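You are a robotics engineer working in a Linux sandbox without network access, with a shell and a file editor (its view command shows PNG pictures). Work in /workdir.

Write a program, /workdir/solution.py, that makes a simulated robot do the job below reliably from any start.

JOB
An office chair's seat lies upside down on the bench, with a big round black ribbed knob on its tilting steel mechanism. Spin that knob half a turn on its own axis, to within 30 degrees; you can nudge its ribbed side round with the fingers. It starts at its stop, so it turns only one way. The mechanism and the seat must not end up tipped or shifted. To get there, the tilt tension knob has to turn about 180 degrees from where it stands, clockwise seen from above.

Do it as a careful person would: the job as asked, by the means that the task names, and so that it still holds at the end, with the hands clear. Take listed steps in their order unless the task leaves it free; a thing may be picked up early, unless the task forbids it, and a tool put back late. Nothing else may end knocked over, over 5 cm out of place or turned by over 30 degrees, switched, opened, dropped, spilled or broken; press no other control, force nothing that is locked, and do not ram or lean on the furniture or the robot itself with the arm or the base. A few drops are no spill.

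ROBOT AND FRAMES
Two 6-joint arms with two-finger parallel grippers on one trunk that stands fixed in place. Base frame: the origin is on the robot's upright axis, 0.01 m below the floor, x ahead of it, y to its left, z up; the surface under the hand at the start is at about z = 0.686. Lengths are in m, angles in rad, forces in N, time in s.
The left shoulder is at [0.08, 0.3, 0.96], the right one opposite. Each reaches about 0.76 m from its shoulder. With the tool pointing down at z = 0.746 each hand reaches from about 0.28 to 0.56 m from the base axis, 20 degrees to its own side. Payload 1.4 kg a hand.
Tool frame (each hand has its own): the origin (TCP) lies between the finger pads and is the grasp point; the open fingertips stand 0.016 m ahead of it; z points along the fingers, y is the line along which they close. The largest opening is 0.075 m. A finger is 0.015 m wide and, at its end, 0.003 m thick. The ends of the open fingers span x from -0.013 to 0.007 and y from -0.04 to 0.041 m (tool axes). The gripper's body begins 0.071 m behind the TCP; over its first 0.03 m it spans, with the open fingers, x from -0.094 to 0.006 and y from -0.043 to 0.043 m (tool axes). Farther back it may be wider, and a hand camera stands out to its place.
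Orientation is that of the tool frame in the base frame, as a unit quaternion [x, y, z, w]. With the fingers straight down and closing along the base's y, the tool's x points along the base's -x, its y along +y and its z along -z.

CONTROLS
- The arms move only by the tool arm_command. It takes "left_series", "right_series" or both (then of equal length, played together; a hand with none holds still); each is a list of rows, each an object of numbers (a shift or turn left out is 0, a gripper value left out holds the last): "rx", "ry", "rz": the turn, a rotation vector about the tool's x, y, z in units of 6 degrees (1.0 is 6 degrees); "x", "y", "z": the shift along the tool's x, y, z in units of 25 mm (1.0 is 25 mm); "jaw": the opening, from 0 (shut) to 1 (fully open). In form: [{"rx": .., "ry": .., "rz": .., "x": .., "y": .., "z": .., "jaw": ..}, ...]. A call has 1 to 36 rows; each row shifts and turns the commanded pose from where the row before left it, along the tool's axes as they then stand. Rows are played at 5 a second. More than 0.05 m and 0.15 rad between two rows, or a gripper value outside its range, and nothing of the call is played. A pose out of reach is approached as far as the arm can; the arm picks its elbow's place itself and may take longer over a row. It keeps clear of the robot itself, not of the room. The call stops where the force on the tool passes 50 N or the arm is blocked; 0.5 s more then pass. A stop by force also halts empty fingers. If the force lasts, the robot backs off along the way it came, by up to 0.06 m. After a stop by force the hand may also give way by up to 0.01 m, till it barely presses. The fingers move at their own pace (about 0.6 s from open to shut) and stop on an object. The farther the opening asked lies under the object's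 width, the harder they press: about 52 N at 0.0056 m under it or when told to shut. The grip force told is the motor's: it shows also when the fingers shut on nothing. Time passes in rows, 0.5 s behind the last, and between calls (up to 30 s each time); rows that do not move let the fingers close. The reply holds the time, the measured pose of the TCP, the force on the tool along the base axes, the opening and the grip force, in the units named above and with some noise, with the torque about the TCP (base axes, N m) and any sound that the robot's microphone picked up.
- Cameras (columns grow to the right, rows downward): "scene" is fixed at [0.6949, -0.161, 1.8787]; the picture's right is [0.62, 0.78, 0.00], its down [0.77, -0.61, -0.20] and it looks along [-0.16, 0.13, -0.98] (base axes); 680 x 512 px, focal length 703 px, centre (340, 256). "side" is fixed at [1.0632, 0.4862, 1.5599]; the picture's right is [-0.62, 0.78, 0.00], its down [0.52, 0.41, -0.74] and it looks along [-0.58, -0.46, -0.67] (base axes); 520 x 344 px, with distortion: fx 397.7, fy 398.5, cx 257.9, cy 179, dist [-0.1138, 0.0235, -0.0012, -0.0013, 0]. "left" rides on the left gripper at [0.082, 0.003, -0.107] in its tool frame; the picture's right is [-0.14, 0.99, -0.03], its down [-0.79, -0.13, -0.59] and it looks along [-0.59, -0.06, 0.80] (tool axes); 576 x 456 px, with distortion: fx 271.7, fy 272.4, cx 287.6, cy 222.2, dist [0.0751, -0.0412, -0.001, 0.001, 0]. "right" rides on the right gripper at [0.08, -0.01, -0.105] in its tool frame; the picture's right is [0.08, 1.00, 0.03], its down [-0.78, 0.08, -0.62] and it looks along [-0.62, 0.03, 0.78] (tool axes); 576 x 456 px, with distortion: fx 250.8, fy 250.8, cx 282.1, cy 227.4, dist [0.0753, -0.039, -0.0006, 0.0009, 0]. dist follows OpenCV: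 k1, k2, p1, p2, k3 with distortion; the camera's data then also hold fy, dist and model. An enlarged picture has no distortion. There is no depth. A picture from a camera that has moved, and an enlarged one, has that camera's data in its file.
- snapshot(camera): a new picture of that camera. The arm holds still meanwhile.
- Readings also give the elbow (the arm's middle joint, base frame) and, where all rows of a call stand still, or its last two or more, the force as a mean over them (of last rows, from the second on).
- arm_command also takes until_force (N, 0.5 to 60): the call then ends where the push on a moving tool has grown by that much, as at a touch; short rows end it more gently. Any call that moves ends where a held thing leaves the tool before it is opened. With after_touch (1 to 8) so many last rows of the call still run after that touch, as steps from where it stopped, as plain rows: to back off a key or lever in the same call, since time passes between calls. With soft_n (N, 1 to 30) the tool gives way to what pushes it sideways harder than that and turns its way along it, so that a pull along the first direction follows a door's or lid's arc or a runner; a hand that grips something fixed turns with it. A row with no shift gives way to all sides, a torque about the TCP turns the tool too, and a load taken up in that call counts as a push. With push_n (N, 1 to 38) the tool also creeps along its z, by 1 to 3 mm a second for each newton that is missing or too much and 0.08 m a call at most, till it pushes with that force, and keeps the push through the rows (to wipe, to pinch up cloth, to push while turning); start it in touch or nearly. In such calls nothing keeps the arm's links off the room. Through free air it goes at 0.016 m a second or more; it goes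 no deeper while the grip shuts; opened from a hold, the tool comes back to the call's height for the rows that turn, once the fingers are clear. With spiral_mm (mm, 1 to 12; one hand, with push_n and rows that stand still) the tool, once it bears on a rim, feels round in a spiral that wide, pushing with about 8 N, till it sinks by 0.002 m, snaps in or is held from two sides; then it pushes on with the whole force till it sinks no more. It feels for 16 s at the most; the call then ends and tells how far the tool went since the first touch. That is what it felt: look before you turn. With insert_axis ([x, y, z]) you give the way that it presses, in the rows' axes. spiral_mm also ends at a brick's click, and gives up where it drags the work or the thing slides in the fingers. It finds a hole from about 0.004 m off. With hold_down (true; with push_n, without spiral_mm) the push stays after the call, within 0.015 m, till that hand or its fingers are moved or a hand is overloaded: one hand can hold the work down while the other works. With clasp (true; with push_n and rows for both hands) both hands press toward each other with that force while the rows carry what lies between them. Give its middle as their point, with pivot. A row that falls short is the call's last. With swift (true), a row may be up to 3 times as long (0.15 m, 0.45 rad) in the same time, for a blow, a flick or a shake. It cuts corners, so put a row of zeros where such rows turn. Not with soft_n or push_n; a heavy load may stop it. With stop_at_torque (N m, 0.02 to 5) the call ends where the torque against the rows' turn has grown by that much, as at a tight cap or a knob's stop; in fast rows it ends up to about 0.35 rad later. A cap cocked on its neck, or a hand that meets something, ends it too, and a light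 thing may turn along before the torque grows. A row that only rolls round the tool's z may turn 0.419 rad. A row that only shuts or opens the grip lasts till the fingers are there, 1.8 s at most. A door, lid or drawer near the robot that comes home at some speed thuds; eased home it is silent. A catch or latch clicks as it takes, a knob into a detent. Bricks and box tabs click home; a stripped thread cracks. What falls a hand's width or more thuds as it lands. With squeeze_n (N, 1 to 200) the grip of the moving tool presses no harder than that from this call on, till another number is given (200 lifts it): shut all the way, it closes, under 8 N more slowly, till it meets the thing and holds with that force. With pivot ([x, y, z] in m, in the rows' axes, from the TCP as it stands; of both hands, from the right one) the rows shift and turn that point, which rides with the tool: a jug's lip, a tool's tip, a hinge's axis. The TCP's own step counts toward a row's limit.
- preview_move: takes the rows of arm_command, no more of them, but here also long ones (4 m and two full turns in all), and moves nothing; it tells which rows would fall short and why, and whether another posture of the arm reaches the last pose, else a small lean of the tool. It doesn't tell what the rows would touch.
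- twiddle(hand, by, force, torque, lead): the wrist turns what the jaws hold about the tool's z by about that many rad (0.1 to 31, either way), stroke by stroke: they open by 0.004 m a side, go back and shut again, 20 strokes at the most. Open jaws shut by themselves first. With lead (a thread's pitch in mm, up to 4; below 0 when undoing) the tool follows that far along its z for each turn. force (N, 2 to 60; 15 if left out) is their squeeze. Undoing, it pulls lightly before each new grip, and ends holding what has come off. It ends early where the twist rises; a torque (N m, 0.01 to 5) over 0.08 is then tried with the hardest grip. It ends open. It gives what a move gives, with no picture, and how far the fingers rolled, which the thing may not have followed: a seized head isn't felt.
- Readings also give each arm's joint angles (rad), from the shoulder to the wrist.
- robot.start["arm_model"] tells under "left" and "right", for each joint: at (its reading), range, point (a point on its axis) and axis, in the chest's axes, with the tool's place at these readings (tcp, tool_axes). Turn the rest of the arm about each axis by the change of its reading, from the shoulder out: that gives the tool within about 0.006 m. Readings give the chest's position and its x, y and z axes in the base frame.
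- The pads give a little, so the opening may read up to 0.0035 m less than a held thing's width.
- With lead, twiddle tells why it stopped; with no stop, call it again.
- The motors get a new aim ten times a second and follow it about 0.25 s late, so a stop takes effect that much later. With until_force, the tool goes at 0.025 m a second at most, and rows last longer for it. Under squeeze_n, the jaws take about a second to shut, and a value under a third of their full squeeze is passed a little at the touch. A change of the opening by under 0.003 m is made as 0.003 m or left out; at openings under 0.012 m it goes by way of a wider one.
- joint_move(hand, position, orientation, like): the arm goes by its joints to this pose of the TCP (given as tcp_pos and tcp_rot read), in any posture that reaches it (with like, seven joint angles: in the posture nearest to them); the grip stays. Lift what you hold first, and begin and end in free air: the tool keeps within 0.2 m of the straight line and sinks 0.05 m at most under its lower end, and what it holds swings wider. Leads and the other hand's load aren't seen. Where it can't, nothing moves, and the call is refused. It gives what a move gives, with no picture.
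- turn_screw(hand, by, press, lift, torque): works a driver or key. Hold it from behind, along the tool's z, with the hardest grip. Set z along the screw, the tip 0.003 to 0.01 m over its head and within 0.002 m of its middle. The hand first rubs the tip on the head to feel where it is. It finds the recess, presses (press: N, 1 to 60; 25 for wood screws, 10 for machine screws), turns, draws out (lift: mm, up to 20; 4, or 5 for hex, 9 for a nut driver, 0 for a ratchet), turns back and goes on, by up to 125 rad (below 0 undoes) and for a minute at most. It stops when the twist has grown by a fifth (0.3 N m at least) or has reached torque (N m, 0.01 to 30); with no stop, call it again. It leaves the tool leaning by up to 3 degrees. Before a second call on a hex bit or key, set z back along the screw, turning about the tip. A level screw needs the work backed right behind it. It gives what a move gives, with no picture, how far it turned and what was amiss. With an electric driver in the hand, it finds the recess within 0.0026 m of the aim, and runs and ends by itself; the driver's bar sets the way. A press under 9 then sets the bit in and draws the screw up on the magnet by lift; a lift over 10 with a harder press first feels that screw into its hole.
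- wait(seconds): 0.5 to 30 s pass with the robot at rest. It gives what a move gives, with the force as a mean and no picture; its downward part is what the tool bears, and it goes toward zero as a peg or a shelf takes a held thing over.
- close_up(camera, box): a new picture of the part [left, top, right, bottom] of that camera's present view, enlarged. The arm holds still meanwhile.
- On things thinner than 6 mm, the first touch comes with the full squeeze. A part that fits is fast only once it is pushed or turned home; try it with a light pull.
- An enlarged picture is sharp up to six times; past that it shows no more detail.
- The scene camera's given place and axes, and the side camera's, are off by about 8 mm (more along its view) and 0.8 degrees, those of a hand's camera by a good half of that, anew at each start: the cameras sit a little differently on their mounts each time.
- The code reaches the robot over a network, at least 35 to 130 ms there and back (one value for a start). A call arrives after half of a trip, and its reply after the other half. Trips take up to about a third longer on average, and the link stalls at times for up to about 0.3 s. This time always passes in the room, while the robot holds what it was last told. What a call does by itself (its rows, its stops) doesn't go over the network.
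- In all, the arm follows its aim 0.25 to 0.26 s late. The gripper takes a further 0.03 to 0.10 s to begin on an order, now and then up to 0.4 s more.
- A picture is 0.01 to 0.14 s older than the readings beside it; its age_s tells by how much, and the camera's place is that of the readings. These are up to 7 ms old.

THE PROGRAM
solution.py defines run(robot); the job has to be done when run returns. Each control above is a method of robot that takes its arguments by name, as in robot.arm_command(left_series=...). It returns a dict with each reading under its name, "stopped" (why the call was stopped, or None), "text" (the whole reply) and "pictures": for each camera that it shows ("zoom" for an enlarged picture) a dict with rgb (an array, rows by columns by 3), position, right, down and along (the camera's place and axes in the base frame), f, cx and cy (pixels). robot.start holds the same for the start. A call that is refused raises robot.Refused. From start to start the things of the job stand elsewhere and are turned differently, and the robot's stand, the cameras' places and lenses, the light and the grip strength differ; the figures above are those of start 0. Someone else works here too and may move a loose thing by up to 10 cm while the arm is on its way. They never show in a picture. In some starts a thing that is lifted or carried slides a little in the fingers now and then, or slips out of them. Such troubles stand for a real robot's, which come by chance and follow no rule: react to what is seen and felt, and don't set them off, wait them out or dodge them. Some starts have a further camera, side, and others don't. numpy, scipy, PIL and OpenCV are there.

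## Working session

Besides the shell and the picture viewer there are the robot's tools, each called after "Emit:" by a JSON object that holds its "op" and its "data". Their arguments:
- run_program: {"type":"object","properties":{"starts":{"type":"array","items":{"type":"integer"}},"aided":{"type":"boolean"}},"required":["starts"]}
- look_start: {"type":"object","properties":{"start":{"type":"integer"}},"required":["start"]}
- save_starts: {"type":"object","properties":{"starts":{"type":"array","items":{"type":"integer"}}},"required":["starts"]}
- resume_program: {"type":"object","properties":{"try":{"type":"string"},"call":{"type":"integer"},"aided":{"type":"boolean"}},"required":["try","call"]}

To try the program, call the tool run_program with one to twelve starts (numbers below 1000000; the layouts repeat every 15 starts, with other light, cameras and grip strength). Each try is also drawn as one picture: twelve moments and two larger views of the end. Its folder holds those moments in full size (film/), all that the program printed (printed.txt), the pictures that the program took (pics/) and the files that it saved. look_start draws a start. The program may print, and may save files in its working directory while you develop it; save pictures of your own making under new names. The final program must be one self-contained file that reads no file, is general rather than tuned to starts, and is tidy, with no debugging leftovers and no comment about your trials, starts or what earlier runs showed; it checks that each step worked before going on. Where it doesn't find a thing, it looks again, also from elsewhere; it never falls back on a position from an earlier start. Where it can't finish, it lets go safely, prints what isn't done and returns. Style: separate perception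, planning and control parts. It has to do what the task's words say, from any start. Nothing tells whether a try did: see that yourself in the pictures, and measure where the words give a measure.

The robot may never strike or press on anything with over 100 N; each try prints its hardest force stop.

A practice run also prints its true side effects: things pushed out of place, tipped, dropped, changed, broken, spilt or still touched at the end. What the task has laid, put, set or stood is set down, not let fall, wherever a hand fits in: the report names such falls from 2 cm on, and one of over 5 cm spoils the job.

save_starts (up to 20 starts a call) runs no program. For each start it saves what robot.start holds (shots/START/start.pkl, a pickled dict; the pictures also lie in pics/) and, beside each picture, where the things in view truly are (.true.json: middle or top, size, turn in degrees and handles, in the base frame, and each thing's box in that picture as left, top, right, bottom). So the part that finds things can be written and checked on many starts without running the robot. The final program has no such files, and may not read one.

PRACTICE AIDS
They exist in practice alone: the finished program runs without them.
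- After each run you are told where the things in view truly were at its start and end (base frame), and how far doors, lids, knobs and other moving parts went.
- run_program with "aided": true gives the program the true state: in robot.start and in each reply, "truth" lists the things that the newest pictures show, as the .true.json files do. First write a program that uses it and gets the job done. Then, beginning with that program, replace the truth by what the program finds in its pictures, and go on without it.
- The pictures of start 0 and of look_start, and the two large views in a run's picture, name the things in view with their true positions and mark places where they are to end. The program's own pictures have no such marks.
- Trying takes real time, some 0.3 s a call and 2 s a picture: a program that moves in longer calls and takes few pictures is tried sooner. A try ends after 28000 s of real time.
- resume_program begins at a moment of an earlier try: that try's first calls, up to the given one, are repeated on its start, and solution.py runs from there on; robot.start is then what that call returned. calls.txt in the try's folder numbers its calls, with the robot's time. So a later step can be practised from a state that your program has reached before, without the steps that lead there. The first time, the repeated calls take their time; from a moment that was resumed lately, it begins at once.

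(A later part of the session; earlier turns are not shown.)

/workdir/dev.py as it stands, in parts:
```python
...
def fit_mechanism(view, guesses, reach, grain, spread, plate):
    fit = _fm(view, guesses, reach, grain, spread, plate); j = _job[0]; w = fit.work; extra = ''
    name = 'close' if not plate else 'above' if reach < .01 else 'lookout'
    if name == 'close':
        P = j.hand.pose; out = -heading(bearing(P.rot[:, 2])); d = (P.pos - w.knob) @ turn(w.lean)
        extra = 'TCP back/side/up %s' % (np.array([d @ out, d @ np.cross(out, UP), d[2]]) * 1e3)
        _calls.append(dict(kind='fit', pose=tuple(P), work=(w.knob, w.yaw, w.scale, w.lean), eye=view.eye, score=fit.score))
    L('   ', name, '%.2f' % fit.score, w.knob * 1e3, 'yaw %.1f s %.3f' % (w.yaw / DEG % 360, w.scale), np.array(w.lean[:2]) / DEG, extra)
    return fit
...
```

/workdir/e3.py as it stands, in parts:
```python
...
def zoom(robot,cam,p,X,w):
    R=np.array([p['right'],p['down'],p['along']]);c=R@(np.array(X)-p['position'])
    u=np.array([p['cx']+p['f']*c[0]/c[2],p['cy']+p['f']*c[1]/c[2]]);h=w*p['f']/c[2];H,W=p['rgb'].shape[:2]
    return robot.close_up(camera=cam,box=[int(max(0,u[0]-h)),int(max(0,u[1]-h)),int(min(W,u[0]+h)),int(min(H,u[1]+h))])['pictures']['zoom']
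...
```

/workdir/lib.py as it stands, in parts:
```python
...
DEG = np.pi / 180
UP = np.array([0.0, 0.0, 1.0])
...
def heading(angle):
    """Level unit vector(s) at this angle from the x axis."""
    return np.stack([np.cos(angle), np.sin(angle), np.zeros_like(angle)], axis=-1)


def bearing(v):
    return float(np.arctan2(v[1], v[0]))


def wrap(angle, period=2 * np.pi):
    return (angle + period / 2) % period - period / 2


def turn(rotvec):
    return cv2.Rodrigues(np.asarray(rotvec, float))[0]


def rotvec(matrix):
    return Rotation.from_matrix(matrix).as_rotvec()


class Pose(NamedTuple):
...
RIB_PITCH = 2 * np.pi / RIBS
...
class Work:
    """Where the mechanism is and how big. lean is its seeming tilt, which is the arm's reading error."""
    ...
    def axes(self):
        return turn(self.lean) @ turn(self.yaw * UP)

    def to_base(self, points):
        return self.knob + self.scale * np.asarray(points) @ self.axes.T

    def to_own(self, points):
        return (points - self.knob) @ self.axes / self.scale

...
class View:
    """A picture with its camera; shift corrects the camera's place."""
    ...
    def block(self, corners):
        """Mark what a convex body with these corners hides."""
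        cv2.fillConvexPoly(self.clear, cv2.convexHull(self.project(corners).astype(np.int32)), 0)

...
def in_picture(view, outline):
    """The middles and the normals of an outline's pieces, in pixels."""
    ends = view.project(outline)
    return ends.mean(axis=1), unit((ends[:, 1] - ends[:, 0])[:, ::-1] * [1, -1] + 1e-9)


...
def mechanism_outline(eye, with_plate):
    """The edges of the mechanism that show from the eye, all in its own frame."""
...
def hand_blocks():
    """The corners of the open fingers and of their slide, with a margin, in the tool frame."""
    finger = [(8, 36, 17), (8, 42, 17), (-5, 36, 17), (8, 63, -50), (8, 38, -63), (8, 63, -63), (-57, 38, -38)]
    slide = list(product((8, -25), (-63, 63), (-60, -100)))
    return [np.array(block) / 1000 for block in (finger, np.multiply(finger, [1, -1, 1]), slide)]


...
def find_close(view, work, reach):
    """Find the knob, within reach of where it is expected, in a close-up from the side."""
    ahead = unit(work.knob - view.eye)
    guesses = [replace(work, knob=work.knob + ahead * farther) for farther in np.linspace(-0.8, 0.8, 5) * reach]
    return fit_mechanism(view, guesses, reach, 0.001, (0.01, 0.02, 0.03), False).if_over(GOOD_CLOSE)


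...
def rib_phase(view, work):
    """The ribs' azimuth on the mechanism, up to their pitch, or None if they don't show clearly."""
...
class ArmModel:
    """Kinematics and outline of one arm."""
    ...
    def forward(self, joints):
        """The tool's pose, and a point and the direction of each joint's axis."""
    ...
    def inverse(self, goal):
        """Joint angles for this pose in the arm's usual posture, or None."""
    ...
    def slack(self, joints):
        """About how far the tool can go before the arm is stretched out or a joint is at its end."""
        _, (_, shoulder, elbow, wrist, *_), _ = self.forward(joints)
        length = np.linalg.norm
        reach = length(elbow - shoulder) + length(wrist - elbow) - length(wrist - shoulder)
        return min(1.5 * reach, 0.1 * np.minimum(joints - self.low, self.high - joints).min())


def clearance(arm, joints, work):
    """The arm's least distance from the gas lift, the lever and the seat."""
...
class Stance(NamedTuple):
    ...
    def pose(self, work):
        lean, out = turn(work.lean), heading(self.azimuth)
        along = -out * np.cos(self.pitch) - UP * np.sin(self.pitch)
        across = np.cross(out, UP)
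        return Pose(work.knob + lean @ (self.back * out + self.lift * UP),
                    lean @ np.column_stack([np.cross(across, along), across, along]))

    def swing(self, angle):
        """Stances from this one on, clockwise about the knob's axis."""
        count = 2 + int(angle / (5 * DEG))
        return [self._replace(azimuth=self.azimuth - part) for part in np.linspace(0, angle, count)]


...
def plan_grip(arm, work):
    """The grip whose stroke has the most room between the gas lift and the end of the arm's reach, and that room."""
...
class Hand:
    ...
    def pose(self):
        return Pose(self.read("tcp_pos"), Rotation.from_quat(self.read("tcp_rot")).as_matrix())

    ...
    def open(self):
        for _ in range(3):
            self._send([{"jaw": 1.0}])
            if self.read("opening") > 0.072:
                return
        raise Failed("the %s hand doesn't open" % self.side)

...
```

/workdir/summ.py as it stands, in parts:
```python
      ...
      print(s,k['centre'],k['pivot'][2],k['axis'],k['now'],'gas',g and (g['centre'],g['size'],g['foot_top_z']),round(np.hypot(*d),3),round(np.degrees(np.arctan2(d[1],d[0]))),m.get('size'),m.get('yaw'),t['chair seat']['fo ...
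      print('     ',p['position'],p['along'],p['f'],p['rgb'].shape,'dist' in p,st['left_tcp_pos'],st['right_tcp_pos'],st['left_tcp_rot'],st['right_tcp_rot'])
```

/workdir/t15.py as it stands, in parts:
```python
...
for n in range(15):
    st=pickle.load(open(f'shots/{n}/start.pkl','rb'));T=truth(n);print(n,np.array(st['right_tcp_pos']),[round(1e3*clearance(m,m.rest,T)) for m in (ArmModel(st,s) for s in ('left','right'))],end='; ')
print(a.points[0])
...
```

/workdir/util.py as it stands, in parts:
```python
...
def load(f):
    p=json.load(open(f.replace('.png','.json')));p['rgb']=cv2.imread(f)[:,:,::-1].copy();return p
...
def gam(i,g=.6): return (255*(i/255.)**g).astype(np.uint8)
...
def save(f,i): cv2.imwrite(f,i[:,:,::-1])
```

```bash
cd /workdir && cat > t25.py <<'E'
import pickle,glob,re,numpy as np
from lib import *
np.set_printoptions(precision=3,suppress=True,linewidth=200)
for f in ['runs/022_start541/calls.pkl','runs/022_start666/calls.pkl','runs/020_start316/calls.pkl']:
    c,s=pickle.load(open(f,'rb')); arm=ArmModel(s,'right'); print(f)
    for x in c:
        if x['kind']=='arm':
            r=x['rep']; j=np.array(r['right_joint angles'])[arm.used]
            ja=arm.inverse(Pose(*x['aim']))
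            note=[l for l in r['text'].split('\n') if 'out of reach' in l]
            if arm.slack(j)<0.014 or note: print(r['clock'], j, 'slack %.1f'%(arm.slack(j)*1e3), 'aim', None if ja is None else '%.3f %.1f'%(ja[2],arm.slack(ja)*1e3), r.get("right joints allow a turn about the tool's z of"), note and note[0][55:])
_, P, _ = arm.forward(arm.rest); print(P, np.linalg.norm(P[2]-P[1]), np.linalg.norm(P[3]-P[2]))
E
python3 t25.py
```

```text
runs/022_start541/calls.pkl
10.5 [0.668 0.087 1.541 1.501 1.564 0.667] slack 3.5 aim 1.541 3.4 [1.396, -2.967] []
42.2 [ 0.227  1.384  0.565  0.642  0.499 -1.082] slack 10.2 aim 0.565 10.2 [0.175, -0.873] []
44.2 [ 0.225  1.391  0.567  0.634  0.499 -1.091] slack 10.3 aim 0.554 9.5 [0.175, -0.873] []
51.3 [ 0.227  1.384  0.571  0.632  0.487 -1.089] slack 10.6 aim 0.543 8.8 [0.175, -0.873] []
53.3 [ 0.227  1.4    0.56   0.625  0.494 -1.094] slack 9.9 aim 0.558 9.7 [0.175, -0.873] []
60.5 [ 0.229  1.4    0.536  0.644  0.489 -1.072] slack 8.4 aim 0.516 7.4 [0.0, -0.873] []
62.5 [ 0.229  1.421  0.487  0.674  0.497 -1.091] slack 5.9 aim 0.534 8.3 [0.0, -0.873] []
69.9 [ 0.225  1.422  0.478  0.689  0.496 -1.087] slack 5.5 aim 0.463 4.8 [0.0, -0.873] []
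72.0 [ 0.227  1.424  0.499  0.66   0.497 -1.093] slack 6.5 aim 0.468 5.0 [0.0, -0.873] []
79.0 [ 0.227  1.473  0.379  0.742  0.485 -1.091] slack 1.9 aim 0.383 2.0 [0.0, -0.873] []
81.0 [ 0.229  1.475  0.389  0.717  0.496 -1.096] slack 2.1 aim 0.411 2.8 [0.0, -0.873] []
88.5 [ 0.229  1.477  0.354  0.747  0.494 -1.082] slack 1.3 aim None [0.0, 0.0] []
90.4 [ 0.229  1.482  0.339  0.754  0.496 -1.084] slack 0.9 aim 0.338 0.9 [0.0, -0.873] []
97.5 [ 0.23   1.475  0.377  0.705  0.494 -1.056] slack 1.8 aim None [0.0, -0.873] []
99.5 [ 0.23   1.503  0.316  0.745  0.489 -1.065] slack 0.6 aim 0.342 1.0 [0.0, -0.873] []
106.6 [ 0.225  1.484  0.354  0.744  0.49  -1.075] slack 1.3 aim None [0.0, -0.873] []
108.6 [ 0.225  1.504  0.316  0.757  0.494 -1.079] slack 0.6 aim 0.345 1.1 [0.0, -0.873] []
115.9 [ 0.225  1.478  0.37   0.721  0.492 -1.07 ] slack 1.6 aim None [0.0, 0.0] []
117.7 [ 0.225  1.478  0.37   0.723  0.492 -1.07 ] slack 1.6 aim 0.327 0.7 [0.0, -0.873] []
124.8 [ 0.227  1.489  0.346  0.745  0.489 -1.079] slack 1.1 aim None [0.0, -0.873] []
126.7 [ 0.229  1.48   0.365  0.728  0.492 -1.079] slack 1.5 aim 0.336 0.9 [0.0, -0.873] []
133.7 [ 0.227  1.511  0.307  0.763  0.492 -1.072] slack 0.4 aim None [0.0, 0.0] []
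135.5 [ 0.229  1.522  0.283  0.77   0.494 -1.077] slack 0.2 aim None [0.0, 0.0] []
142.8 [ 0.227  1.491  0.349  0.742  0.49  -1.077] slack 1.1 aim None [0.0, 0.0] []
144.4 [ 0.227  1.475  0.382  0.717  0.492 -1.077] slack 1.9 aim 0.281 0.2 [0.0, -0.873] []
151.5 [ 0.225  1.491  0.344  0.735  0.489 -1.066] slack 1.0 aim None [0.0, 0.0] []
153.1 [ 0.225  1.491  0.344  0.735  0.489 -1.066] slack 1.0 aim 0.324 0.7 [0.0, -0.873] []
160.0 [ 0.227  1.477  0.372  0.728  0.49  -1.075] slack 1.7 aim None [0.0, 0.0] []
162.0 [ 0.227  1.503  0.342  0.733  0.497 -1.08 ] slack 1.0 aim 0.339 1.0 [0.0, -0.873] []
168.3 [ 0.227  1.484  0.353  0.75   0.494 -1.079] slack 1.2 aim None [0.0, 0.0] []
169.2 [ 0.227  1.484  0.353  0.75   0.494 -1.077] slack 1.2 aim 0.304 0.4 [0.0, -0.873] []
170.0 [ 0.227  1.484  0.353  0.75   0.494 -1.077] slack 1.2 aim 0.553 9.4 [0.0, -0.873] an: row 1 (row 1: the arm is stretched; short by 0.007 m and 0.0 rad)
170.8 [ 0.227  1.484  0.353  0.75   0.494 -1.077] slack 1.2 aim 0.553 9.4 [0.0, -0.873] []
171.9 [ 0.248  1.515  0.323  0.738  0.494 -1.068] slack 0.7 aim 0.553 9.4 [0.0, -0.873] an: row 3 (row 3: the arm is stretched; short by 0.008 m and 0.017 rad)
runs/022_start666/calls.pkl
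32.5 [ 0.476  1.422  0.564  0.353  0.607 -0.749] slack 10.1 aim 0.549 9.2 [0.175, -1.222] []
35.3 [ 0.469  1.473  0.468  0.391  0.586 -0.733] slack 5.0 aim 0.410 2.8 [0.0, -1.222] []
38.2 [ 0.466  1.557  0.288  0.49   0.586 -0.754] slack 0.2 aim 0.338 0.9 [0.0, -1.222] []
40.2 [ 0.466  1.567  0.279  0.476  0.604 -0.752] slack 0.1 aim 0.334 0.9 [0.0, -1.222] []
47.6 [ 0.464  1.525  0.337  0.449  0.627 -0.724] slack 0.9 aim None [0.0, 0.0] []
49.6 [ 0.464  1.552  0.278  0.489  0.62  -0.73 ] slack 0.1 aim None [0.0, 0.0] []
56.8 [ 0.459  1.545  0.311  0.471  0.611 -0.745] slack 0.5 aim None [0.0, 0.0] []
59.2 [ 0.461  1.536  0.328  0.454  0.606 -0.735] slack 0.8 aim None [0.0, -1.222] []
61.2 [ 0.463  1.539  0.323  0.459  0.611 -0.735] slack 0.7 aim None [0.0, -1.222] []
68.4 [ 0.469  1.522  0.361  0.454  0.62  -0.745] slack 1.4 aim None [0.0, 0.0] []
70.4 [ 0.478  1.569  0.264  0.49   0.621 -0.752] slack 0.1 aim None [0.0, -1.222] []
77.6 [ 0.473  1.56   0.281  0.497  0.6   -0.75 ] slack 0.2 aim None [0.0, -1.222] []
79.9 [ 0.473  1.566  0.272  0.487  0.613 -0.759] slack 0.1 aim None [0.0, -1.222] []
87.2 [ 0.469  1.536  0.356  0.424  0.621 -0.717] slack 1.3 aim None [0.0, 0.0] []
89.7 [ 0.468  1.532  0.316  0.489  0.613 -0.759] slack 0.6 aim None [0.0, -1.222] []
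91.7 [ 0.468  1.538  0.314  0.473  0.621 -0.763] slack 0.5 aim None [0.0, -1.222] []
98.8 [ 0.466  1.536  0.354  0.433  0.616 -0.714] slack 1.3 aim None [0.0, 0.0] []
101.1 [ 0.468  1.518  0.325  0.471  0.623 -0.738] slack 0.7 aim None [0.0, 0.0] []
103.4 [ 0.475  1.552  0.274  0.517  0.641 -0.738] slack 0.1 aim None [0.0, 0.0] []
105.5 [ 0.471  1.55   0.271  0.517  0.642 -0.747] slack 0.1 aim None [0.0, 0.0] []
113.0 [ 0.473  1.522  0.358  0.435  0.614 -0.737] slack 1.4 aim None [0.0, 0.0] []
115.1 [ 0.473  1.553  0.325  0.445  0.639 -0.749] slack 0.7 aim None [0.0, -1.222] []
122.2 [ 0.468  1.524  0.356  0.447  0.616 -0.735] slack 1.3 aim None [0.0, -1.222] []
124.3 [ 0.468  1.546  0.33   0.45   0.625 -0.738] slack 0.8 aim None [0.0, -1.222] []
131.6 [ 0.469  1.52   0.398  0.435  0.611 -0.747] slack 2.4 aim None [0.0, 0.0] []
133.8 [ 0.469  1.52   0.316  0.473  0.613 -0.737] slack 0.6 aim None [0.0, 0.0] []
136.1 [ 0.464  1.543  0.316  0.459  0.585 -0.742] slack 0.6 aim None [0.0, -0.175] []
138.3 [ 0.466  1.548  0.307  0.449  0.59  -0.754] slack 0.4 aim None [0.0, -0.175] []
145.7 [ 0.466  1.518  0.375  0.419  0.618 -0.724] slack 1.8 aim None [0.0, 0.0] an: row 13 (row 13: the arm is stretched; short by 0.003 m and 0.035 rad)
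147.7 [ 0.466  1.55   0.328  0.445  0.62  -0.733] slack 0.8 aim None [0.0, -1.222] []
154.9 [ 0.468  1.511  0.384  0.429  0.614 -0.735] slack 2.0 aim None [0.0, 0.0] []
157.0 [ 0.469  1.559  0.284  0.478  0.618 -0.745] slack 0.2 aim None [0.0, -1.222] []
164.1 [ 0.464  1.534  0.333  0.469  0.604 -0.757] slack 0.8 aim None [0.0, 0.0] []
166.2 [ 0.466  1.553  0.312  0.473  0.623 -0.761] slack 0.5 aim 0.275 0.1 [0.0, -1.222] []
173.3 [ 0.471  1.538  0.332  0.463  0.62  -0.731] slack 0.8 aim None [0.0, 0.0] []
175.6 [ 0.469  1.504  0.368  0.429  0.613 -0.724] slack 1.6 aim None [0.0, -1.222] []
177.8 [ 0.469  1.522  0.347  0.475  0.635 -0.74 ] slack 1.1 aim None [0.0, 0.0] []
179.8 [ 0.471  1.552  0.298  0.49   0.648 -0.754] slack 0.3 aim None [0.0, -1.222] []
186.9 [ 0.464  1.539  0.316  0.483  0.613 -0.756] slack 0.6 aim None [0.0, 0.0] []
187.9 [ 0.464  1.539  0.316  0.483  0.613 -0.756] slack 0.6 aim None [0.0, 0.0] []
runs/020_start316/calls.pkl
12.3 [0.702 0.166 1.452 1.513 1.564 0.7  ] slack 2.3 aim 1.453 2.4 [1.396, -0.524] []
49.0 [ 0.234  1.356  0.607  0.616  0.534 -1.08 ] slack 12.9 aim 0.636 15.1 [0.175, -0.873] []
56.3 [ 0.236  1.367  0.592  0.62   0.524 -1.072] slack 11.9 aim 0.589 11.7 [0.175, -0.873] []
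58.5 [ 0.236  1.386  0.553  0.639  0.524 -1.082] slack 9.4 aim 0.592 11.9 [0.175, -0.873] []
66.0 [ 0.234  1.41   0.501  0.674  0.518 -1.089] slack 6.5 aim 0.534 8.3 [0.0, -0.873] []
68.2 [ 0.236  1.424  0.501  0.663  0.532 -1.094] slack 6.5 aim 0.508 6.9 [0.0, -0.873] []
75.7 [ 0.23   1.436  0.445  0.71   0.525 -1.093] slack 4.0 aim 0.475 5.3 [0.0, -0.873] []
77.9 [ 0.232  1.435  0.49   0.668  0.541 -1.093] slack 6.0 aim 0.475 5.3 [0.0, -0.873] []
85.4 [ 0.236  1.443  0.433  0.703  0.529 -1.077] slack 3.6 aim 0.421 3.1 [0.0, -0.873] []
87.5 [ 0.234  1.464  0.396  0.724  0.531 -1.093] slack 2.3 aim 0.435 3.7 [0.0, -0.873] []
95.0 [ 0.234  1.456  0.401  0.721  0.522 -1.087] slack 2.5 aim 0.399 2.4 [0.0, -0.873] []
97.1 [ 0.234  1.499  0.337  0.747  0.522 -1.093] slack 0.9 aim 0.414 2.9 [0.0, -0.873] []
104.7 [ 0.234  1.464  0.384  0.737  0.522 -1.087] slack 2.0 aim 0.336 0.9 [0.0, -0.873] []
106.8 [ 0.236  1.508  0.291  0.782  0.525 -1.091] slack 0.2 aim 0.401 2.5 [0.0, -0.873] []
114.3 [ 0.236  1.48   0.332  0.754  0.534 -1.07 ] slack 0.8 aim None [0.0, 0.0] []
116.5 [ 0.236  1.485  0.318  0.764  0.529 -1.073] slack 0.6 aim 0.303 0.4 [0.0, -0.873] []
123.8 [ 0.232  1.494  0.314  0.775  0.532 -1.086] slack 0.5 aim None [0.0, -0.873] []
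125.9 [ 0.23   1.491  0.335  0.754  0.524 -1.084] slack 0.9 aim None [0.0, -0.873] []
133.3 [ 0.236  1.492  0.333  0.745  0.522 -1.073] slack 0.8 aim None [0.0, 0.0] []
135.5 [ 0.237  1.515  0.284  0.768  0.522 -1.077] slack 0.2 aim 0.290 0.2 [0.0, -0.873] []
143.0 [ 0.234  1.485  0.344  0.752  0.524 -1.079] slack 1.0 aim None [0.0, 0.0] []
145.4 [ 0.236  1.511  0.29   0.778  0.525 -1.084] slack 0.2 aim 0.316 0.5 [0.0, -0.873] []
152.8 [ 0.236  1.503  0.309  0.759  0.531 -1.075] slack 0.5 aim None [0.0, 0.0] []
154.9 [ 0.237  1.513  0.318  0.749  0.539 -1.075] slack 0.6 aim 0.278 0.1 [0.0, 0.0] []
162.3 [ 0.236  1.511  0.291  0.775  0.525 -1.075] slack 0.2 aim None [0.0, -0.873] []
164.5 [ 0.234  1.511  0.29   0.775  0.525 -1.08 ] slack 0.2 aim None [0.0, -0.873] []
169.3 [ 0.236  1.499  0.319  0.756  0.527 -1.07 ] slack 0.6 aim None [0.0, 0.0] []
170.6 [ 0.237  1.497  0.312  0.756  0.527 -1.07 ] slack 0.5 aim None [0.0, -0.873] []
[[ 0.06  -0.3    0.919]
 [ 0.075 -0.287  0.96 ]
 [ 0.109 -0.259  1.22 ]
 [ 0.298 -0.099  1.269]
 [ 0.328 -0.073  1.195]
 [ 0.298 -0.098  1.159]] 0.26395556476892185 0.25221470122895473
```

```bash
cd /workdir && cat > t26.py <<'E'
import pickle,glob,re,sys,numpy as np
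from lib import *
np.set_printoptions(precision=1,suppress=True,linewidth=220)
for f in sorted(sum((glob.glob(a+'/calls.pkl') for a in sys.argv[1:]),[])):
    c,s=pickle.load(open(f,'rb')); rows=[]; rep=None
    for x in c:
        if x['kind']=='arm': rep=x['rep']
        elif x['kind']=='fit':
            side=min(('left','right'),key=lambda sd:np.linalg.norm(np.array(rep[sd+'_tcp_pos'])-x['pose'][0]))
            if np.linalg.norm(x['pose'][0]-x['work'][0])<0.016:
                arm=ArmModel(s,side); j=np.array(rep[side+'_joint angles'])[arm.used]
                rows.append((x['work'][0]*1e3,j,arm.slack(j)*1e3))
    if len(rows)<5: continue
    k=np.array([r[0] for r in rows]); j=np.array([r[1] for r in rows]); sl=np.array([r[2] for r in rows])
    print(f[5:-10].ljust(14),side[0],'slack first %.0f min %.0f'%(sl[0],sl.min()),'q3 %.2f>%.2f'%(j[0,2],j[-3:,2].mean()),'drift',k[-3:].mean(0)-k[0],'x:',np.round(k[:,0]-k[0,0]).astype(int))
E
python3 t26.py 'runs/01[5-8]*' 'runs/02[02]*'
```

```text
015_start11    r slack first 30 min 22 q3 0.80>0.76 drift [ 1.3 -1.2 -0.4] x: [0 1 1 2 1 2 1 2 1 1 1]
015_start16    r slack first 12 min 1 q3 0.59>0.40 drift [ 4.4 -1.1  0.8] x: [0 1 3 3 2 3 4 3 3 4 5 4 4 4 5]
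015_start44    r slack first 47 min 45 q3 1.09>1.09 drift [ 0.2 -3.1 -0.2] x: [0 0 1 0 0 0 0 0 0 0 0 0 0]
015_start55    r slack first 39 min 30 q3 0.88>0.85 drift [ 0.7 -6.2 -0.7] x: [0 1 1 2 1 1 0 0 0 1 0 1]
015_start66    r slack first 30 min 24 q3 0.80>0.75 drift [ 2.9 -1.3  0.3] x: [0 2 3 4 3 3 3 3 3 3 3 3]
015_start73    r slack first 46 min 44 q3 0.94>0.94 drift [ 0.6 -3.3 -0.1] x: [0 1 1 1 1 0 1 1 0 1 1 1]
015_start74    r slack first 22 min 16 q3 0.72>0.69 drift [ 1.7 -3.5 -0.4] x: [0 0 0 1 1 2 2 3 2 2 1 1 2 2 2]
015_start97    l slack first 117 min 116 q3 1.57>1.56 drift [-0.   0.8  0.4] x: [ 0  1 -1  0  0  0  0  0  0  0  0  0]
016_start0     r slack first 25 min 19 q3 0.75>0.71 drift [ 0.9 -2.4 -1.2] x: [0 1 1 1 1 1 1 1 1 1 1]
016_start4     r slack first 23 min 7 q3 0.73>0.55 drift [ 1.9 -0.4  0.3] x: [0 2 2 0 2 2 2 2 2 2 2 2]
016_start5     r slack first 19 min 18 q3 0.68>0.68 drift [ 1.1 -2.1  0.7] x: [0 2 2 2 1 2 2 2 1 1 1 1]
016_start7     l slack first 126 min 125 q3 1.58>1.60 drift [-2.2  3.3  0. ] x: [ 0  0 -1 -2 -1 -2 -1 -1 -2 -2 -2 -2]
016_start8     r slack first 24 min 20 q3 0.73>0.73 drift [ 0.4 -4.9 -1. ] x: [0 1 1 1 1 1 0 1 0 1 0 1 0]
018_start3     r slack first 40 min 39 q3 0.89>0.89 drift [ 1.4 -7.6 -1.5] x: [0 1 1 1 1 1 1 1 1 2 1 1]
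018_start6     r slack first 39 min 34 q3 0.88>0.84 drift [ 2.1 -0.5  0.5] x: [0 2 2 2 2 2 3 2 2 3 2 2]
020_start316   r slack first 19 min 0 q3 0.69>0.31 drift [12.1 -0.5  1.3] x: [ 0  3  5  7  9  9 10 11 12 12 12 12 12 12 13]
022_start541   r slack first 15 min 0 q3 0.63>0.36 drift [ 8.8 -0.6  1.8] x: [0 1 2 4 6 8 9 9 8 8 9 9 9 9 9 9]
022_start666   r slack first 10 min 0 q3 0.56>0.34 drift [ 6.9 -1.   0.8] x: [0 4 7 8 7 8 5 5 6 8 7 8 5 7 6 4 7 7 6 5 6 7 7 7 7]
```

```bash
cd /workdir && ls runs/021_start666/pics | grep png | tr '\n' ' '; cat runs/021_start666/pics/$(ls runs/021_start666/pics | grep zoom.json | head -1); echo; cat util.py | head -60; cat ov.py; awk '{printf "%s ", substr($4,1,1)}' runs/021_start666/calls.txt
```

```text
000_left.png 000_right.png 000_scene.png 000_side.png 001_scene.png 005_scene.png 006_right.png 009_zoom.png 012_zoom.png 014_zoom.png 017_zoom.png 019_zoom.png 022_zoom.png 024_zoom.png 030_zoom.png 033_zoom.png 039_zoom.png 042_zoom.png 048_zoom.png 055_zoom.png 061_zoom.png 068_zoom.png 074_zoom.png 080_zoom.png 087_zoom.png 089_zoom.png 091_zoom.png 097_zoom.png 104_zoom.png 110_zoom.png 116_zoom.png 122_zoom.png 125_zoom.png 128_scene.png {"position": [0.5821, -0.1202, 0.7883], "right": [-0.984, 0.0175, -0.1772], "down": [-0.1753, -0.2692, 0.947], "along": [-0.0311, 0.9629, 0.268], "f": 686.6, "cx": 313.2, "cy": 371.9, "age_s": 0.1}
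import numpy as np, cv2, json
def load(f):
    p=json.load(open(f.replace('.png','.json')));p['rgb']=cv2.imread(f)[:,:,::-1].copy();return p
def pr(p,X):
    R=np.array([p['right'],p['down'],p['along']]);c=(np.atleast_2d(X)-p['position'])@R.T
    K=np.array([[p['f'],0,p['cx']],[0,p.get('fy',p['f']),p['cy']],[0,0,1.]])
    return cv2.projectPoints(c,np.zeros(3),np.zeros(3),K,np.array(p.get('dist',np.zeros(5)),float))[0][:,0]
def gam(i,g=.6): return (255*(i/255.)**g).astype(np.uint8)
def level_view(p,X,half=.06,n=720):
    # image on the upright plane through X that faces the camera
    X=np.array(X);d=X-p['position'];d[2]=0;d/=np.linalg.norm(d);r=np.cross(d,[0,0,1])
    a=np.linspace(-half,half,n);U,V=np.meshgrid(a,-a)
    P=X+U[...,None]*r+V[...,None]*np.array([0,0,1]);uv=pr(p,P.reshape(-1,3)).reshape(n,n,2).astype(np.float32)
    return cv2.remap(p['rgb'],uv[...,0],uv[...,1],cv2.INTER_CUBIC)
def top_view(p,X,half=.06,n=720):
    a=np.linspace(-half,half,n);U,V=np.meshgrid(a,-a)
    P=np.array(X)+np.dstack([U,V,0*U]);uv=pr(p,P.reshape(-1,3)).reshape(n,n,2).astype(np.float32)
    return cv2.remap(p['rgb'],uv[...,0],uv[...,1],cv2.INTER_CUBIC)
def grid(i,step=60):
    i=i.copy()
    for a in range(0,i.shape[0],step):
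        for b in range(0,i.shape[1],step): cv2.circle(i,(b,a),1,(255,0,0),-1)
    cv2.circle(i,(i.shape[1]//2,i.shape[0]//2),3,(0,255,0),-1)
    return i
def save(f,i): cv2.imwrite(f,i[:,:,::-1])
from lib import *
from util import *
import pickle,glob,sys
def ov(run,k,size=640):
    calls,start=pickle.load(open(f'runs/{run}/calls.pkl','rb'));fits=[c for c in calls if c['kind']=='fit']
    fs=sorted(glob.glob(f'runs/{run}/pics/*zoom.png'));p=load(fs[k]);f=fits[k];v=View(p,f['eye']-np.array(p['position']));w=Work(*f['work'])
    P=Pose(*f['pose'])
    for c in hand_blocks(): v.block(P.pos+c@P.rot.T)
    p['rgb'][v.clear==0,2]=160
    s=size/p['rgb'].shape[1];im=cv2.resize(gam(p['rgb']),None,fx=s,fy=s)
    o=w.to_base(mechanism_outline(w.to_own(v.eye),False));m,nn=in_picture(v,o)
    cell=max(.001*v.pixels_per_metre(w.knob),1);a=agreement(edge_field(v.image,max(.3*cell,.8)),m[:,None],nn)[:,0]
    for q,b in zip(m,a): cv2.circle(im,tuple(int(x) for x in q*s),2,(0,255,0) if b>.3 else (255,0,0),-1)
    cv2.putText(im,'%s %d %.2f'%(run,k,f['score']),(5,20),0,.6,(255,255,0),2)
    out=np.zeros((size,size,3),np.uint8);out[:min(size,im.shape[0])]=im[:size];return out
if __name__=='__main__':
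    a=sys.argv[1:];save('a.png',np.hstack([ov(r,int(k)) for r,k in zip(a[::2],a[1::2])]))
s a a s s a c a c a c a c a c a c a c a a a a c a c a a a a c a c a a a a c a a a a c a a a a c a a a a c a a a a c a a a a c a a a a c a c a c a a a a c a a a a c a a a a c a a a a c a a a a c a a c a s 
```

```bash
cd /workdir && cat > t27.py <<'E'
from lib import *
from util import *
import pickle,glob,sys
np.set_printoptions(precision=1,suppress=True,linewidth=220,sign=' ',floatmode='fixed')
calls,start=pickle.load(open('runs/022_start666/calls.pkl','rb')); fits=[c for c in calls if c['kind']=='fit']
v0=View(start['pictures']['right']); P0=Pose(np.array(start['right_tcp_pos']),Rotation.from_quat(start['right_tcp_rot']).as_matrix())
A=v0.axes@P0.rot; e=(v0.eye-P0.pos)@P0.rot; off=np.array([-3.4,5.7,1.0])/1e3
w=Work(*fits[0]['work']); ims=[]
for k,f in enumerate(sorted(glob.glob('runs/021_start666/pics/*zoom.png'))):
    p=load(f); v=View(p); R=turn(rotvec(v.axes.T@A)); P=Pose(v.eye-R@e,R); v=View(p,R@off)
    for c in hand_blocks(): v.block(P.pos+c@P.rot.T)
    w=find_close(v,w,0.025); ph=rib_phase(v,w)
    out=-heading(bearing(P.rot[:,2])); d=(P.pos-w.knob)@turn(w.lean)
    print(k,f[-12:],w.knob*1e3,'yaw %.1f'%(w.yaw/DEG),np.array(w.lean[:2])/DEG,'bsu',np.array([d@out,d@np.cross(out,UP),d[2]])*1e3,'phase',ph and '%.1f abs %.1f'%(ph/DEG,wrap(ph+w.yaw,RIB_PITCH)/DEG))
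    if k<8:
        size=400; p['rgb'][v.clear==0,2]=160; s=size/p['rgb'].shape[1]; im=cv2.resize(gam(p['rgb']),None,fx=s,fy=s)
        m,_=in_picture(v,w.to_base(mechanism_outline(w.to_own(v.eye),False)))
        for q in m: cv2.circle(im,tuple(int(x) for x in q*s),1,(0,255,0),-1)
        o=np.zeros((size,size,3),np.uint8); o[:min(size,im.shape[0])]=im[:size]; ims.append(o)
    if k==4: ovw=w
    if k>=6: w=replace(w,yaw=ovw.yaw,lean=ovw.lean,scale=.96)
save('a.png',np.vstack([np.hstack(ims[:4]),np.hstack(ims[4:])]))
E
python3 t27.py
```

```text
0 009_zoom.png [ 580.5  100.2  799.8] yaw 154.4 [ 1.3 -4.1] bsu [91.3 -7.0 34.9] phase 3.3 abs 7.7
1 012_zoom.png [ 578.3  104.3  797.9] yaw 155.0 [ 1.3 -4.1] bsu [62.2 -3.2  6.1] phase 2.7 abs 7.7
2 014_zoom.png [ 579.6  105.8  796.5] yaw 154.8 [ 0.7 -3.8] bsu [33.8 -0.0  1.6] phase 2.4 abs 7.2
3 017_zoom.png [ 586.6  104.7  799.4] yaw 150.4 [ 1.7 -3.7] bsu [ 2.0  7.3 -5.1] phase 5.3 abs 5.6
4 019_zoom.png [ 591.3  103.1  800.0] yaw 147.4 [ 1.4 -3.8] bsu [ 0.3  6.6  0.4] phase 7.9 abs 5.4
5 022_zoom.png [ 593.3  102.8  799.9] yaw 144.4 [ 1.4 -4.0] bsu [12.1 -1.1 10.5] phase 11.4 abs 5.9
6 024_zoom.png [ 592.5  101.9  799.5] yaw 145.2 [ 1.1 -4.1] bsu [ 11.7   0.1   0.4] phase 11.1 abs 6.3
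7 030_zoom.png [ 591.3  104.6  800.1] yaw 147.4 [ 1.1 -3.9] bsu [ 9.4 -1.6 -3.1] phase -3.4 abs -6.0
8 033_zoom.png [ 592.0  105.2  799.0] yaw 146.3 [ 0.9 -3.5] bsu [ 8.1  0.8  1.0] phase -1.8 abs -5.5
9 039_zoom.png [ 591.9  104.6  800.4] yaw 147.3 [ 0.9 -4.1] bsu [ 5.5  0.3 -6.2] phase -15.0 abs 12.3
10 042_zoom.png [ 592.1  104.9  800.7] yaw 147.1 [ 1.8 -4.0] bsu [ 6.8  3.4 -0.6] phase -14.6 abs 12.5
11 048_zoom.png [ 592.5  105.0  800.7] yaw 147.1 [ 1.6 -4.2] bsu [ 4.9  1.8 -3.2] phase 2.8 abs -0.1
12 055_zoom.png [ 591.5  104.6  800.6] yaw 147.6 [ 1.1 -4.0] bsu [ 5.4  2.0 -2.4] phase -10.5 abs -12.9
13 061_zoom.png [ 592.0  105.5  800.8] yaw 146.7 [ 1.4 -4.3] bsu [ 5.2  1.3 -2.9] phase 7.3 abs 4.0
14 068_zoom.png [ 592.1  105.1  800.4] yaw 147.0 [ 1.4 -3.9] bsu [ 4.7  1.6 -2.9] phase -4.6 abs -7.6
15 074_zoom.png [ 592.1  104.9  800.3] yaw 146.3 [ 1.6 -3.9] bsu [ 4.2  1.4 -2.3] phase 14.1 abs 10.3
16 080_zoom.png [ 591.3  107.1  799.9] yaw 146.6 [ 1.3 -3.9] bsu [ 5.8  1.6 -3.4] phase 0.7 abs -2.7
17 087_zoom.png [ 590.7  104.2  799.0] yaw 147.5 [ 0.9 -3.9] bsu [ 2.6  1.0 -6.2] phase -12.9 abs 14.6
18 089_zoom.png [ 592.1  104.2  801.0] yaw 147.6 [ 2.2 -3.8] bsu [ 3.9  5.4 -4.3] phase -11.9 abs -14.3
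19 091_zoom.png [ 593.2  103.5  799.9] yaw 144.9 [-0.8 -3.7] bsu [ 1.2  0.1  4.7] phase -9.5 abs -14.6
20 097_zoom.png [ 592.2  104.2  800.2] yaw 146.1 [ 0.3 -4.1] bsu [ 5.1  0.4 -2.6] phase 8.7 abs 4.8
21 104_zoom.png [ 591.9  104.4  799.7] yaw 147.3 [-0.7 -3.7] bsu [ 4.2  0.7 -0.4] phase -4.7 abs -7.4
22 110_zoom.png [ 591.4  103.9  800.1] yaw 147.2 [ 0.5 -3.9] bsu [ 3.6  1.2 -4.7] phase 13.7 abs 10.9
23 116_zoom.png [ 591.9  104.7  800.4] yaw 146.5 [ 1.4 -3.8] bsu [ 4.7  1.7 -2.1] phase 3.0 abs -0.5
24 122_zoom.png [ 591.8  104.4  799.9] yaw 146.6 [-0.0 -4.0] bsu [ 4.1  1.2 -2.7] phase -8.1 abs -11.4
25 125_zoom.png [ 583.1  100.5  800.0] yaw 153.1 [ 2.3 -4.4] bsu [96.6 -6.9 22.4] phase -12.7 abs -9.6
```

View /workdir/a.png

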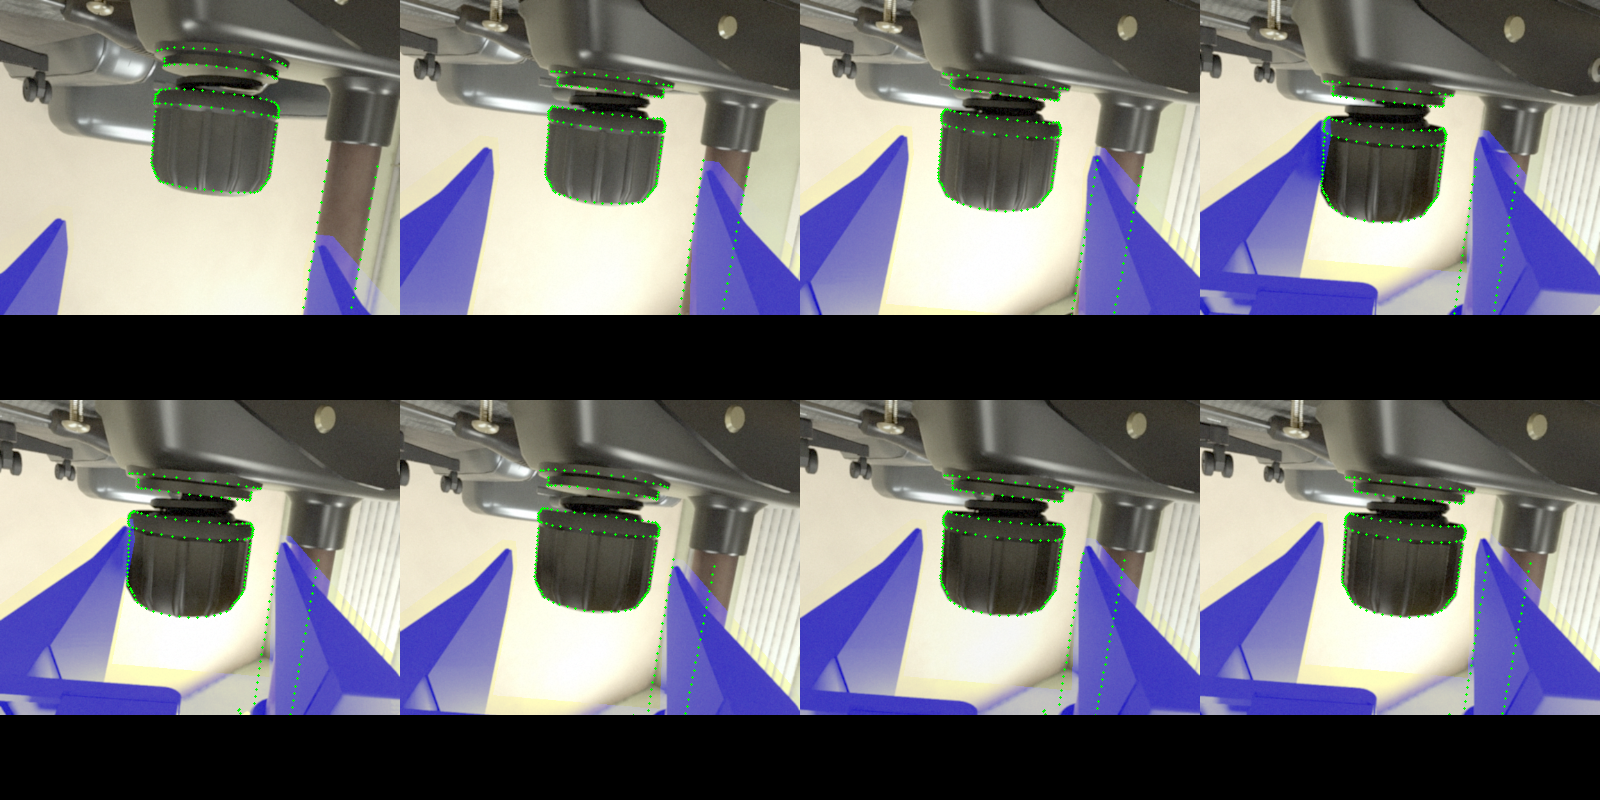

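```bash
cd /workdir && cat > t28.py <<'E'
import pickle,glob,re,sys,numpy as np, lib
from lib import *
from multiprocessing import Pool
np.set_printoptions(precision=1,suppress=True,linewidth=220,sign=' ',floatmode='fixed')
def reach(arm,j):
    _, (_, s, e, w, *_), _ = arm.forward(j); n=np.linalg.norm
    return n(e-s)+n(w-e)-n(w-s)
def one(f):
    c,s=pickle.load(open(f,'rb')); fits=[x for x in c if x['kind']=='fit']
    if len(fits)<8: return ''
    rep=[x for x in c[:[i for i,x in enumerate(c) if x['kind']=='fit'][0]]][-1]['rep']
    side=min(('left','right'),key=lambda sd:np.linalg.norm(np.array(rep[sd+'_tcp_pos'])-fits[0]['pose'][0])); arm=ArmModel(s,side)
    w=Work(*fits[0]['work']); g=[Work(*x['work']) for x in fits if np.linalg.norm(x['pose'][0]-x['work'][0])<0.016]
    n=int(re.search(r'start(\d+)',f)[1])
    out='%2d %-13s %s dyaw %+.1f dlean %s dknob %s|'%(n%15,f[5:-10],side[0],wrap(fits[2]['work'][1]-w.yaw)/DEG,(np.median([x.lean[:2] for x in g],0)-w.lean[:2])/DEG,(g[0].knob-w.knob)*1e3)
    for fn,st in [(lambda r:1.5*r,17.5),(lambda r:0.5*r,17.5),(lambda r:0.5*r,15)]:
        lib.STROKE=st*DEG
        ArmModel.slack=lambda self,j: min(fn(reach(self,j)),0.1*np.minimum(j-self.low,self.high-j).min())
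        gr,room=plan_grip(arm,w); js=[arm.inverse(x.pose(w)) for x in gr.swing(lib.STROKE)]
        out+=' az %.0f p %.0f reach %2.0f clr %2.0f|'%(gr.azimuth/DEG%360,gr.pitch/DEG,min(reach(arm,j) for j in js)*1e3,min(clearance(arm,j,w) for j in js)*1e3)
    return out
fs=sorted(sum((glob.glob(a+'/calls.pkl') for a in sys.argv[1:]),[]))
with Pool(6) as p: print('\n'.join(sorted(x for x in p.map(one,fs) if x)))
E
python3 t28.py 'runs/01[3-8]*' 'runs/02[02]*'
```

```text
 0 013_start0    r dyaw +0.5 dlean [-2.3 -0.3] dknob [ 0.0  3.7 -1.9]| az 274 p 24 reach 17 clr 18| az 256 p 20 reach 94 clr 15| az 254 p 20 reach 102 clr 15|
 0 014_start0    r dyaw +0.4 dlean [-1.6 -0.2] dknob [-0.8  5.5 -2.1]| az 273 p 24 reach 16 clr 17| az 266 p 20 reach 57 clr 15| az 263 p 20 reach 67 clr 15|
 0 016_start0    r dyaw +1.0 dlean [-2.8  0.5] dknob [-0.5  5.6 -1.6]| az 273 p 24 reach 17 clr 17| az 266 p 20 reach 58 clr 15| az 263 p 20 reach 69 clr 15|
 1 015_start16   r dyaw +0.3 dlean [-2.1 -0.4] dknob [ 6.8  2.6  0.9]| az 270 p 24 reach 14 clr 13| az 268 p 24 reach 24 clr 11| az 268 p 24 reach 24 clr 13|
 1 020_start316  r dyaw +1.3 dlean [-0.2  0.1] dknob [  1.1  10.6   2.1]| az 270 p 24 reach 12 clr 14| az 267 p 24 reach 22 clr 11| az 265 p 24 reach 32 clr 11|
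 1 022_start541  r dyaw +0.6 dlean [-1.4 -0.1] dknob [ 6.5  2.9  0.3]| az 270 p 24 reach 14 clr 13| az 268 p 24 reach 25 clr 11| az 268 p 24 reach 25 clr 13|
 2 014_start2    r dyaw +0.6 dlean [-1.7  0.6] dknob [ 0.9  3.0 -2.1]| az 250 p 20 reach 13 clr 16| az 245 p 20 reach 24 clr 13| az 242 p 20 reach 29 clr 13|
 3 018_start3    r dyaw -0.1 dlean [ 0.0  0.1] dknob [-3.0  9.6 10.4]| az 259 p 24 reach 27 clr 27| az 254 p 24 reach 46 clr 25| az 252 p 24 reach 55 clr 25|
 4 016_start4    r dyaw +0.4 dlean [-1.8  0.5] dknob [ 0.6  4.5 -2.1]| az 253 p 24 reach 17 clr 16| az 246 p 20 reach 49 clr 15| az 243 p 20 reach 55 clr 15|
 5 016_start5    r dyaw +0.9 dlean [-3.5 -4.6] dknob [ 34.2  58.0   3.8]| az 277 p 24 reach 45 clr 16| az 277 p 24 reach 45 clr 16| az 275 p 24 reach 56 clr 16|
 6 015_start66   r dyaw +0.3 dlean [-0.6  0.1] dknob [-3.7  6.2 -0.8]| az 270 p 20 reach 20 clr 14| az 268 p 20 reach 27 clr 11| az 268 p 20 reach 27 clr 14|
 6 018_start6    r dyaw +0.5 dlean [-1.7  0.2] dknob [-3.5  6.8 -1.5]| az 268 p 20 reach 27 clr 10| az 268 p 20 reach 27 clr 10| az 265 p 20 reach 34 clr 10|
 6 022_start666  r dyaw +0.2 dlean [-0.3 -0.1] dknob [ 4.7  4.8 -0.8]| az 273 p 24 reach  9 clr 11| az 268 p 20 reach 30 clr  9| az 265 p 20 reach 37 clr  9|
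 7 014_start7    l dyaw -0.1 dlean [ 2.4  1.6] dknob [-0.5 -2.8  0.1]| az 133 p 32 reach 94 clr 49| az 135 p 32 reach 99 clr 49| az 133 p 32 reach 99 clr 49|
 7 015_start97   l dyaw +0.1 dlean [-0.1  0.0] dknob [-0.2 -3.7  2.3]| az 128 p 32 reach 81 clr 53| az 138 p 32 reach 99 clr 48| az 135 p 32 reach 99 clr 49|
 7 016_start7    l dyaw -0.5 dlean [-0.3 -0.5] dknob [-0.1 -2.3  0.7]| az 133 p 32 reach 90 clr 50| az 138 p 32 reach 98 clr 49| az 135 p 32 reach 98 clr 50|
 8 016_start8    r dyaw +0.2 dlean [-0.2 -0.2] dknob [-2.2  8.9  5.7]| az 250 p 20 reach 15 clr 20| az 242 p 20 reach 35 clr 15| az 242 p 20 reach 35 clr 16|
 9 013_start9    r dyaw +0.3 dlean [ 1.6 -2.0] dknob [ 6.2  3.8  1.3]| az 242 p 20 reach 13 clr 14| az 237 p 20 reach 23 clr 12| az 234 p 20 reach 28 clr 12|
 9 014_start9    r dyaw +0.1 dlean [ 1.0 -1.7] dknob [ 5.7  4.4  0.6]| az 242 p 20 reach 14 clr 14| az 237 p 20 reach 24 clr 11| az 237 p 20 reach 24 clr 13|
10 013_start10   r dyaw +0.1 dlean [-1.8 -0.2] dknob [ 0.1 -0.5  2.4]| az 258 p 20 reach 17 clr 23| az 250 p 20 reach 38 clr 19| az 250 p 20 reach 38 clr 20|
10 015_start55   r dyaw -0.4 dlean [-1.6 -0.1] dknob [ 1.9  3.5  1.2]| az 255 p 20 reach 29 clr 19| az 252 p 20 reach 36 clr 19| az 250 p 20 reach 43 clr 19|
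11 013_start11   r dyaw -0.6 dlean [-7.6 -3.9] dknob [-1.8  3.4 -1.9]| az 281 p 28 reach 17 clr 25| az 276 p 28 reach 41 clr 20| az 276 p 28 reach 41 clr 23|
11 015_start11   r dyaw -0.4 dlean [ 1.1  0.2] dknob [-1.9  3.8 -1.3]| az 281 p 28 reach 17 clr 25| az 276 p 28 reach 40 clr 20| az 276 p 28 reach 40 clr 23|
12 013_start12   r dyaw +0.7 dlean [-0.8 -0.6] dknob [-1.6  3.4  2.3]| az 272 p 20 reach 10 clr 17| az 260 p 20 reach 52 clr 14| az 257 p 20 reach 59 clr 14|
12 014_start12   r dyaw +0.8 dlean [-0.3 -0.3] dknob [-1.4  3.0  2.2]| az 272 p 20 reach 10 clr 17| az 260 p 20 reach 52 clr 14| az 257 p 20 reach 59 clr 14|
13 013_start13   r dyaw +0.1 dlean [-2.1  0.2] dknob [ 1.7  3.0 -1.7]| az 265 p 24 reach  9 clr 11| az 252 p 24 reach 54 clr  9| az 262 p 24 reach 19 clr 11|
13 014_start13   r dyaw +0.1 dlean [-1.7  0.2] dknob [ 1.5  1.5 -0.9]| az 265 p 24 reach  7 clr 11| az 253 p 24 reach 52 clr  9| az 250 p 24 reach 60 clr  9|
13 015_start73   r dyaw +0.5 dlean [-2.7  0.3] dknob [ 0.9  4.1 -3.8]| az 260 p 20 reach 36 clr 11| az 260 p 20 reach 36 clr 11| az 257 p 20 reach 46 clr 11|
14 015_start44   r dyaw +1.5 dlean [-0.6  0.3] dknob [ 0.3  4.2 -4.9]| az 256 p 20 reach 47 clr 24| az 256 p 20 reach 47 clr 24| az 254 p 20 reach 56 clr 24|
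14 015_start74   r dyaw +0.1 dlean [-0.2  0.4] dknob [ 1.0 -1.1 -3.4]| az 262 p 24 reach 16 clr 26| az 254 p 24 reach 45 clr 20| az 252 p 24 reach 53 clr 20|
```

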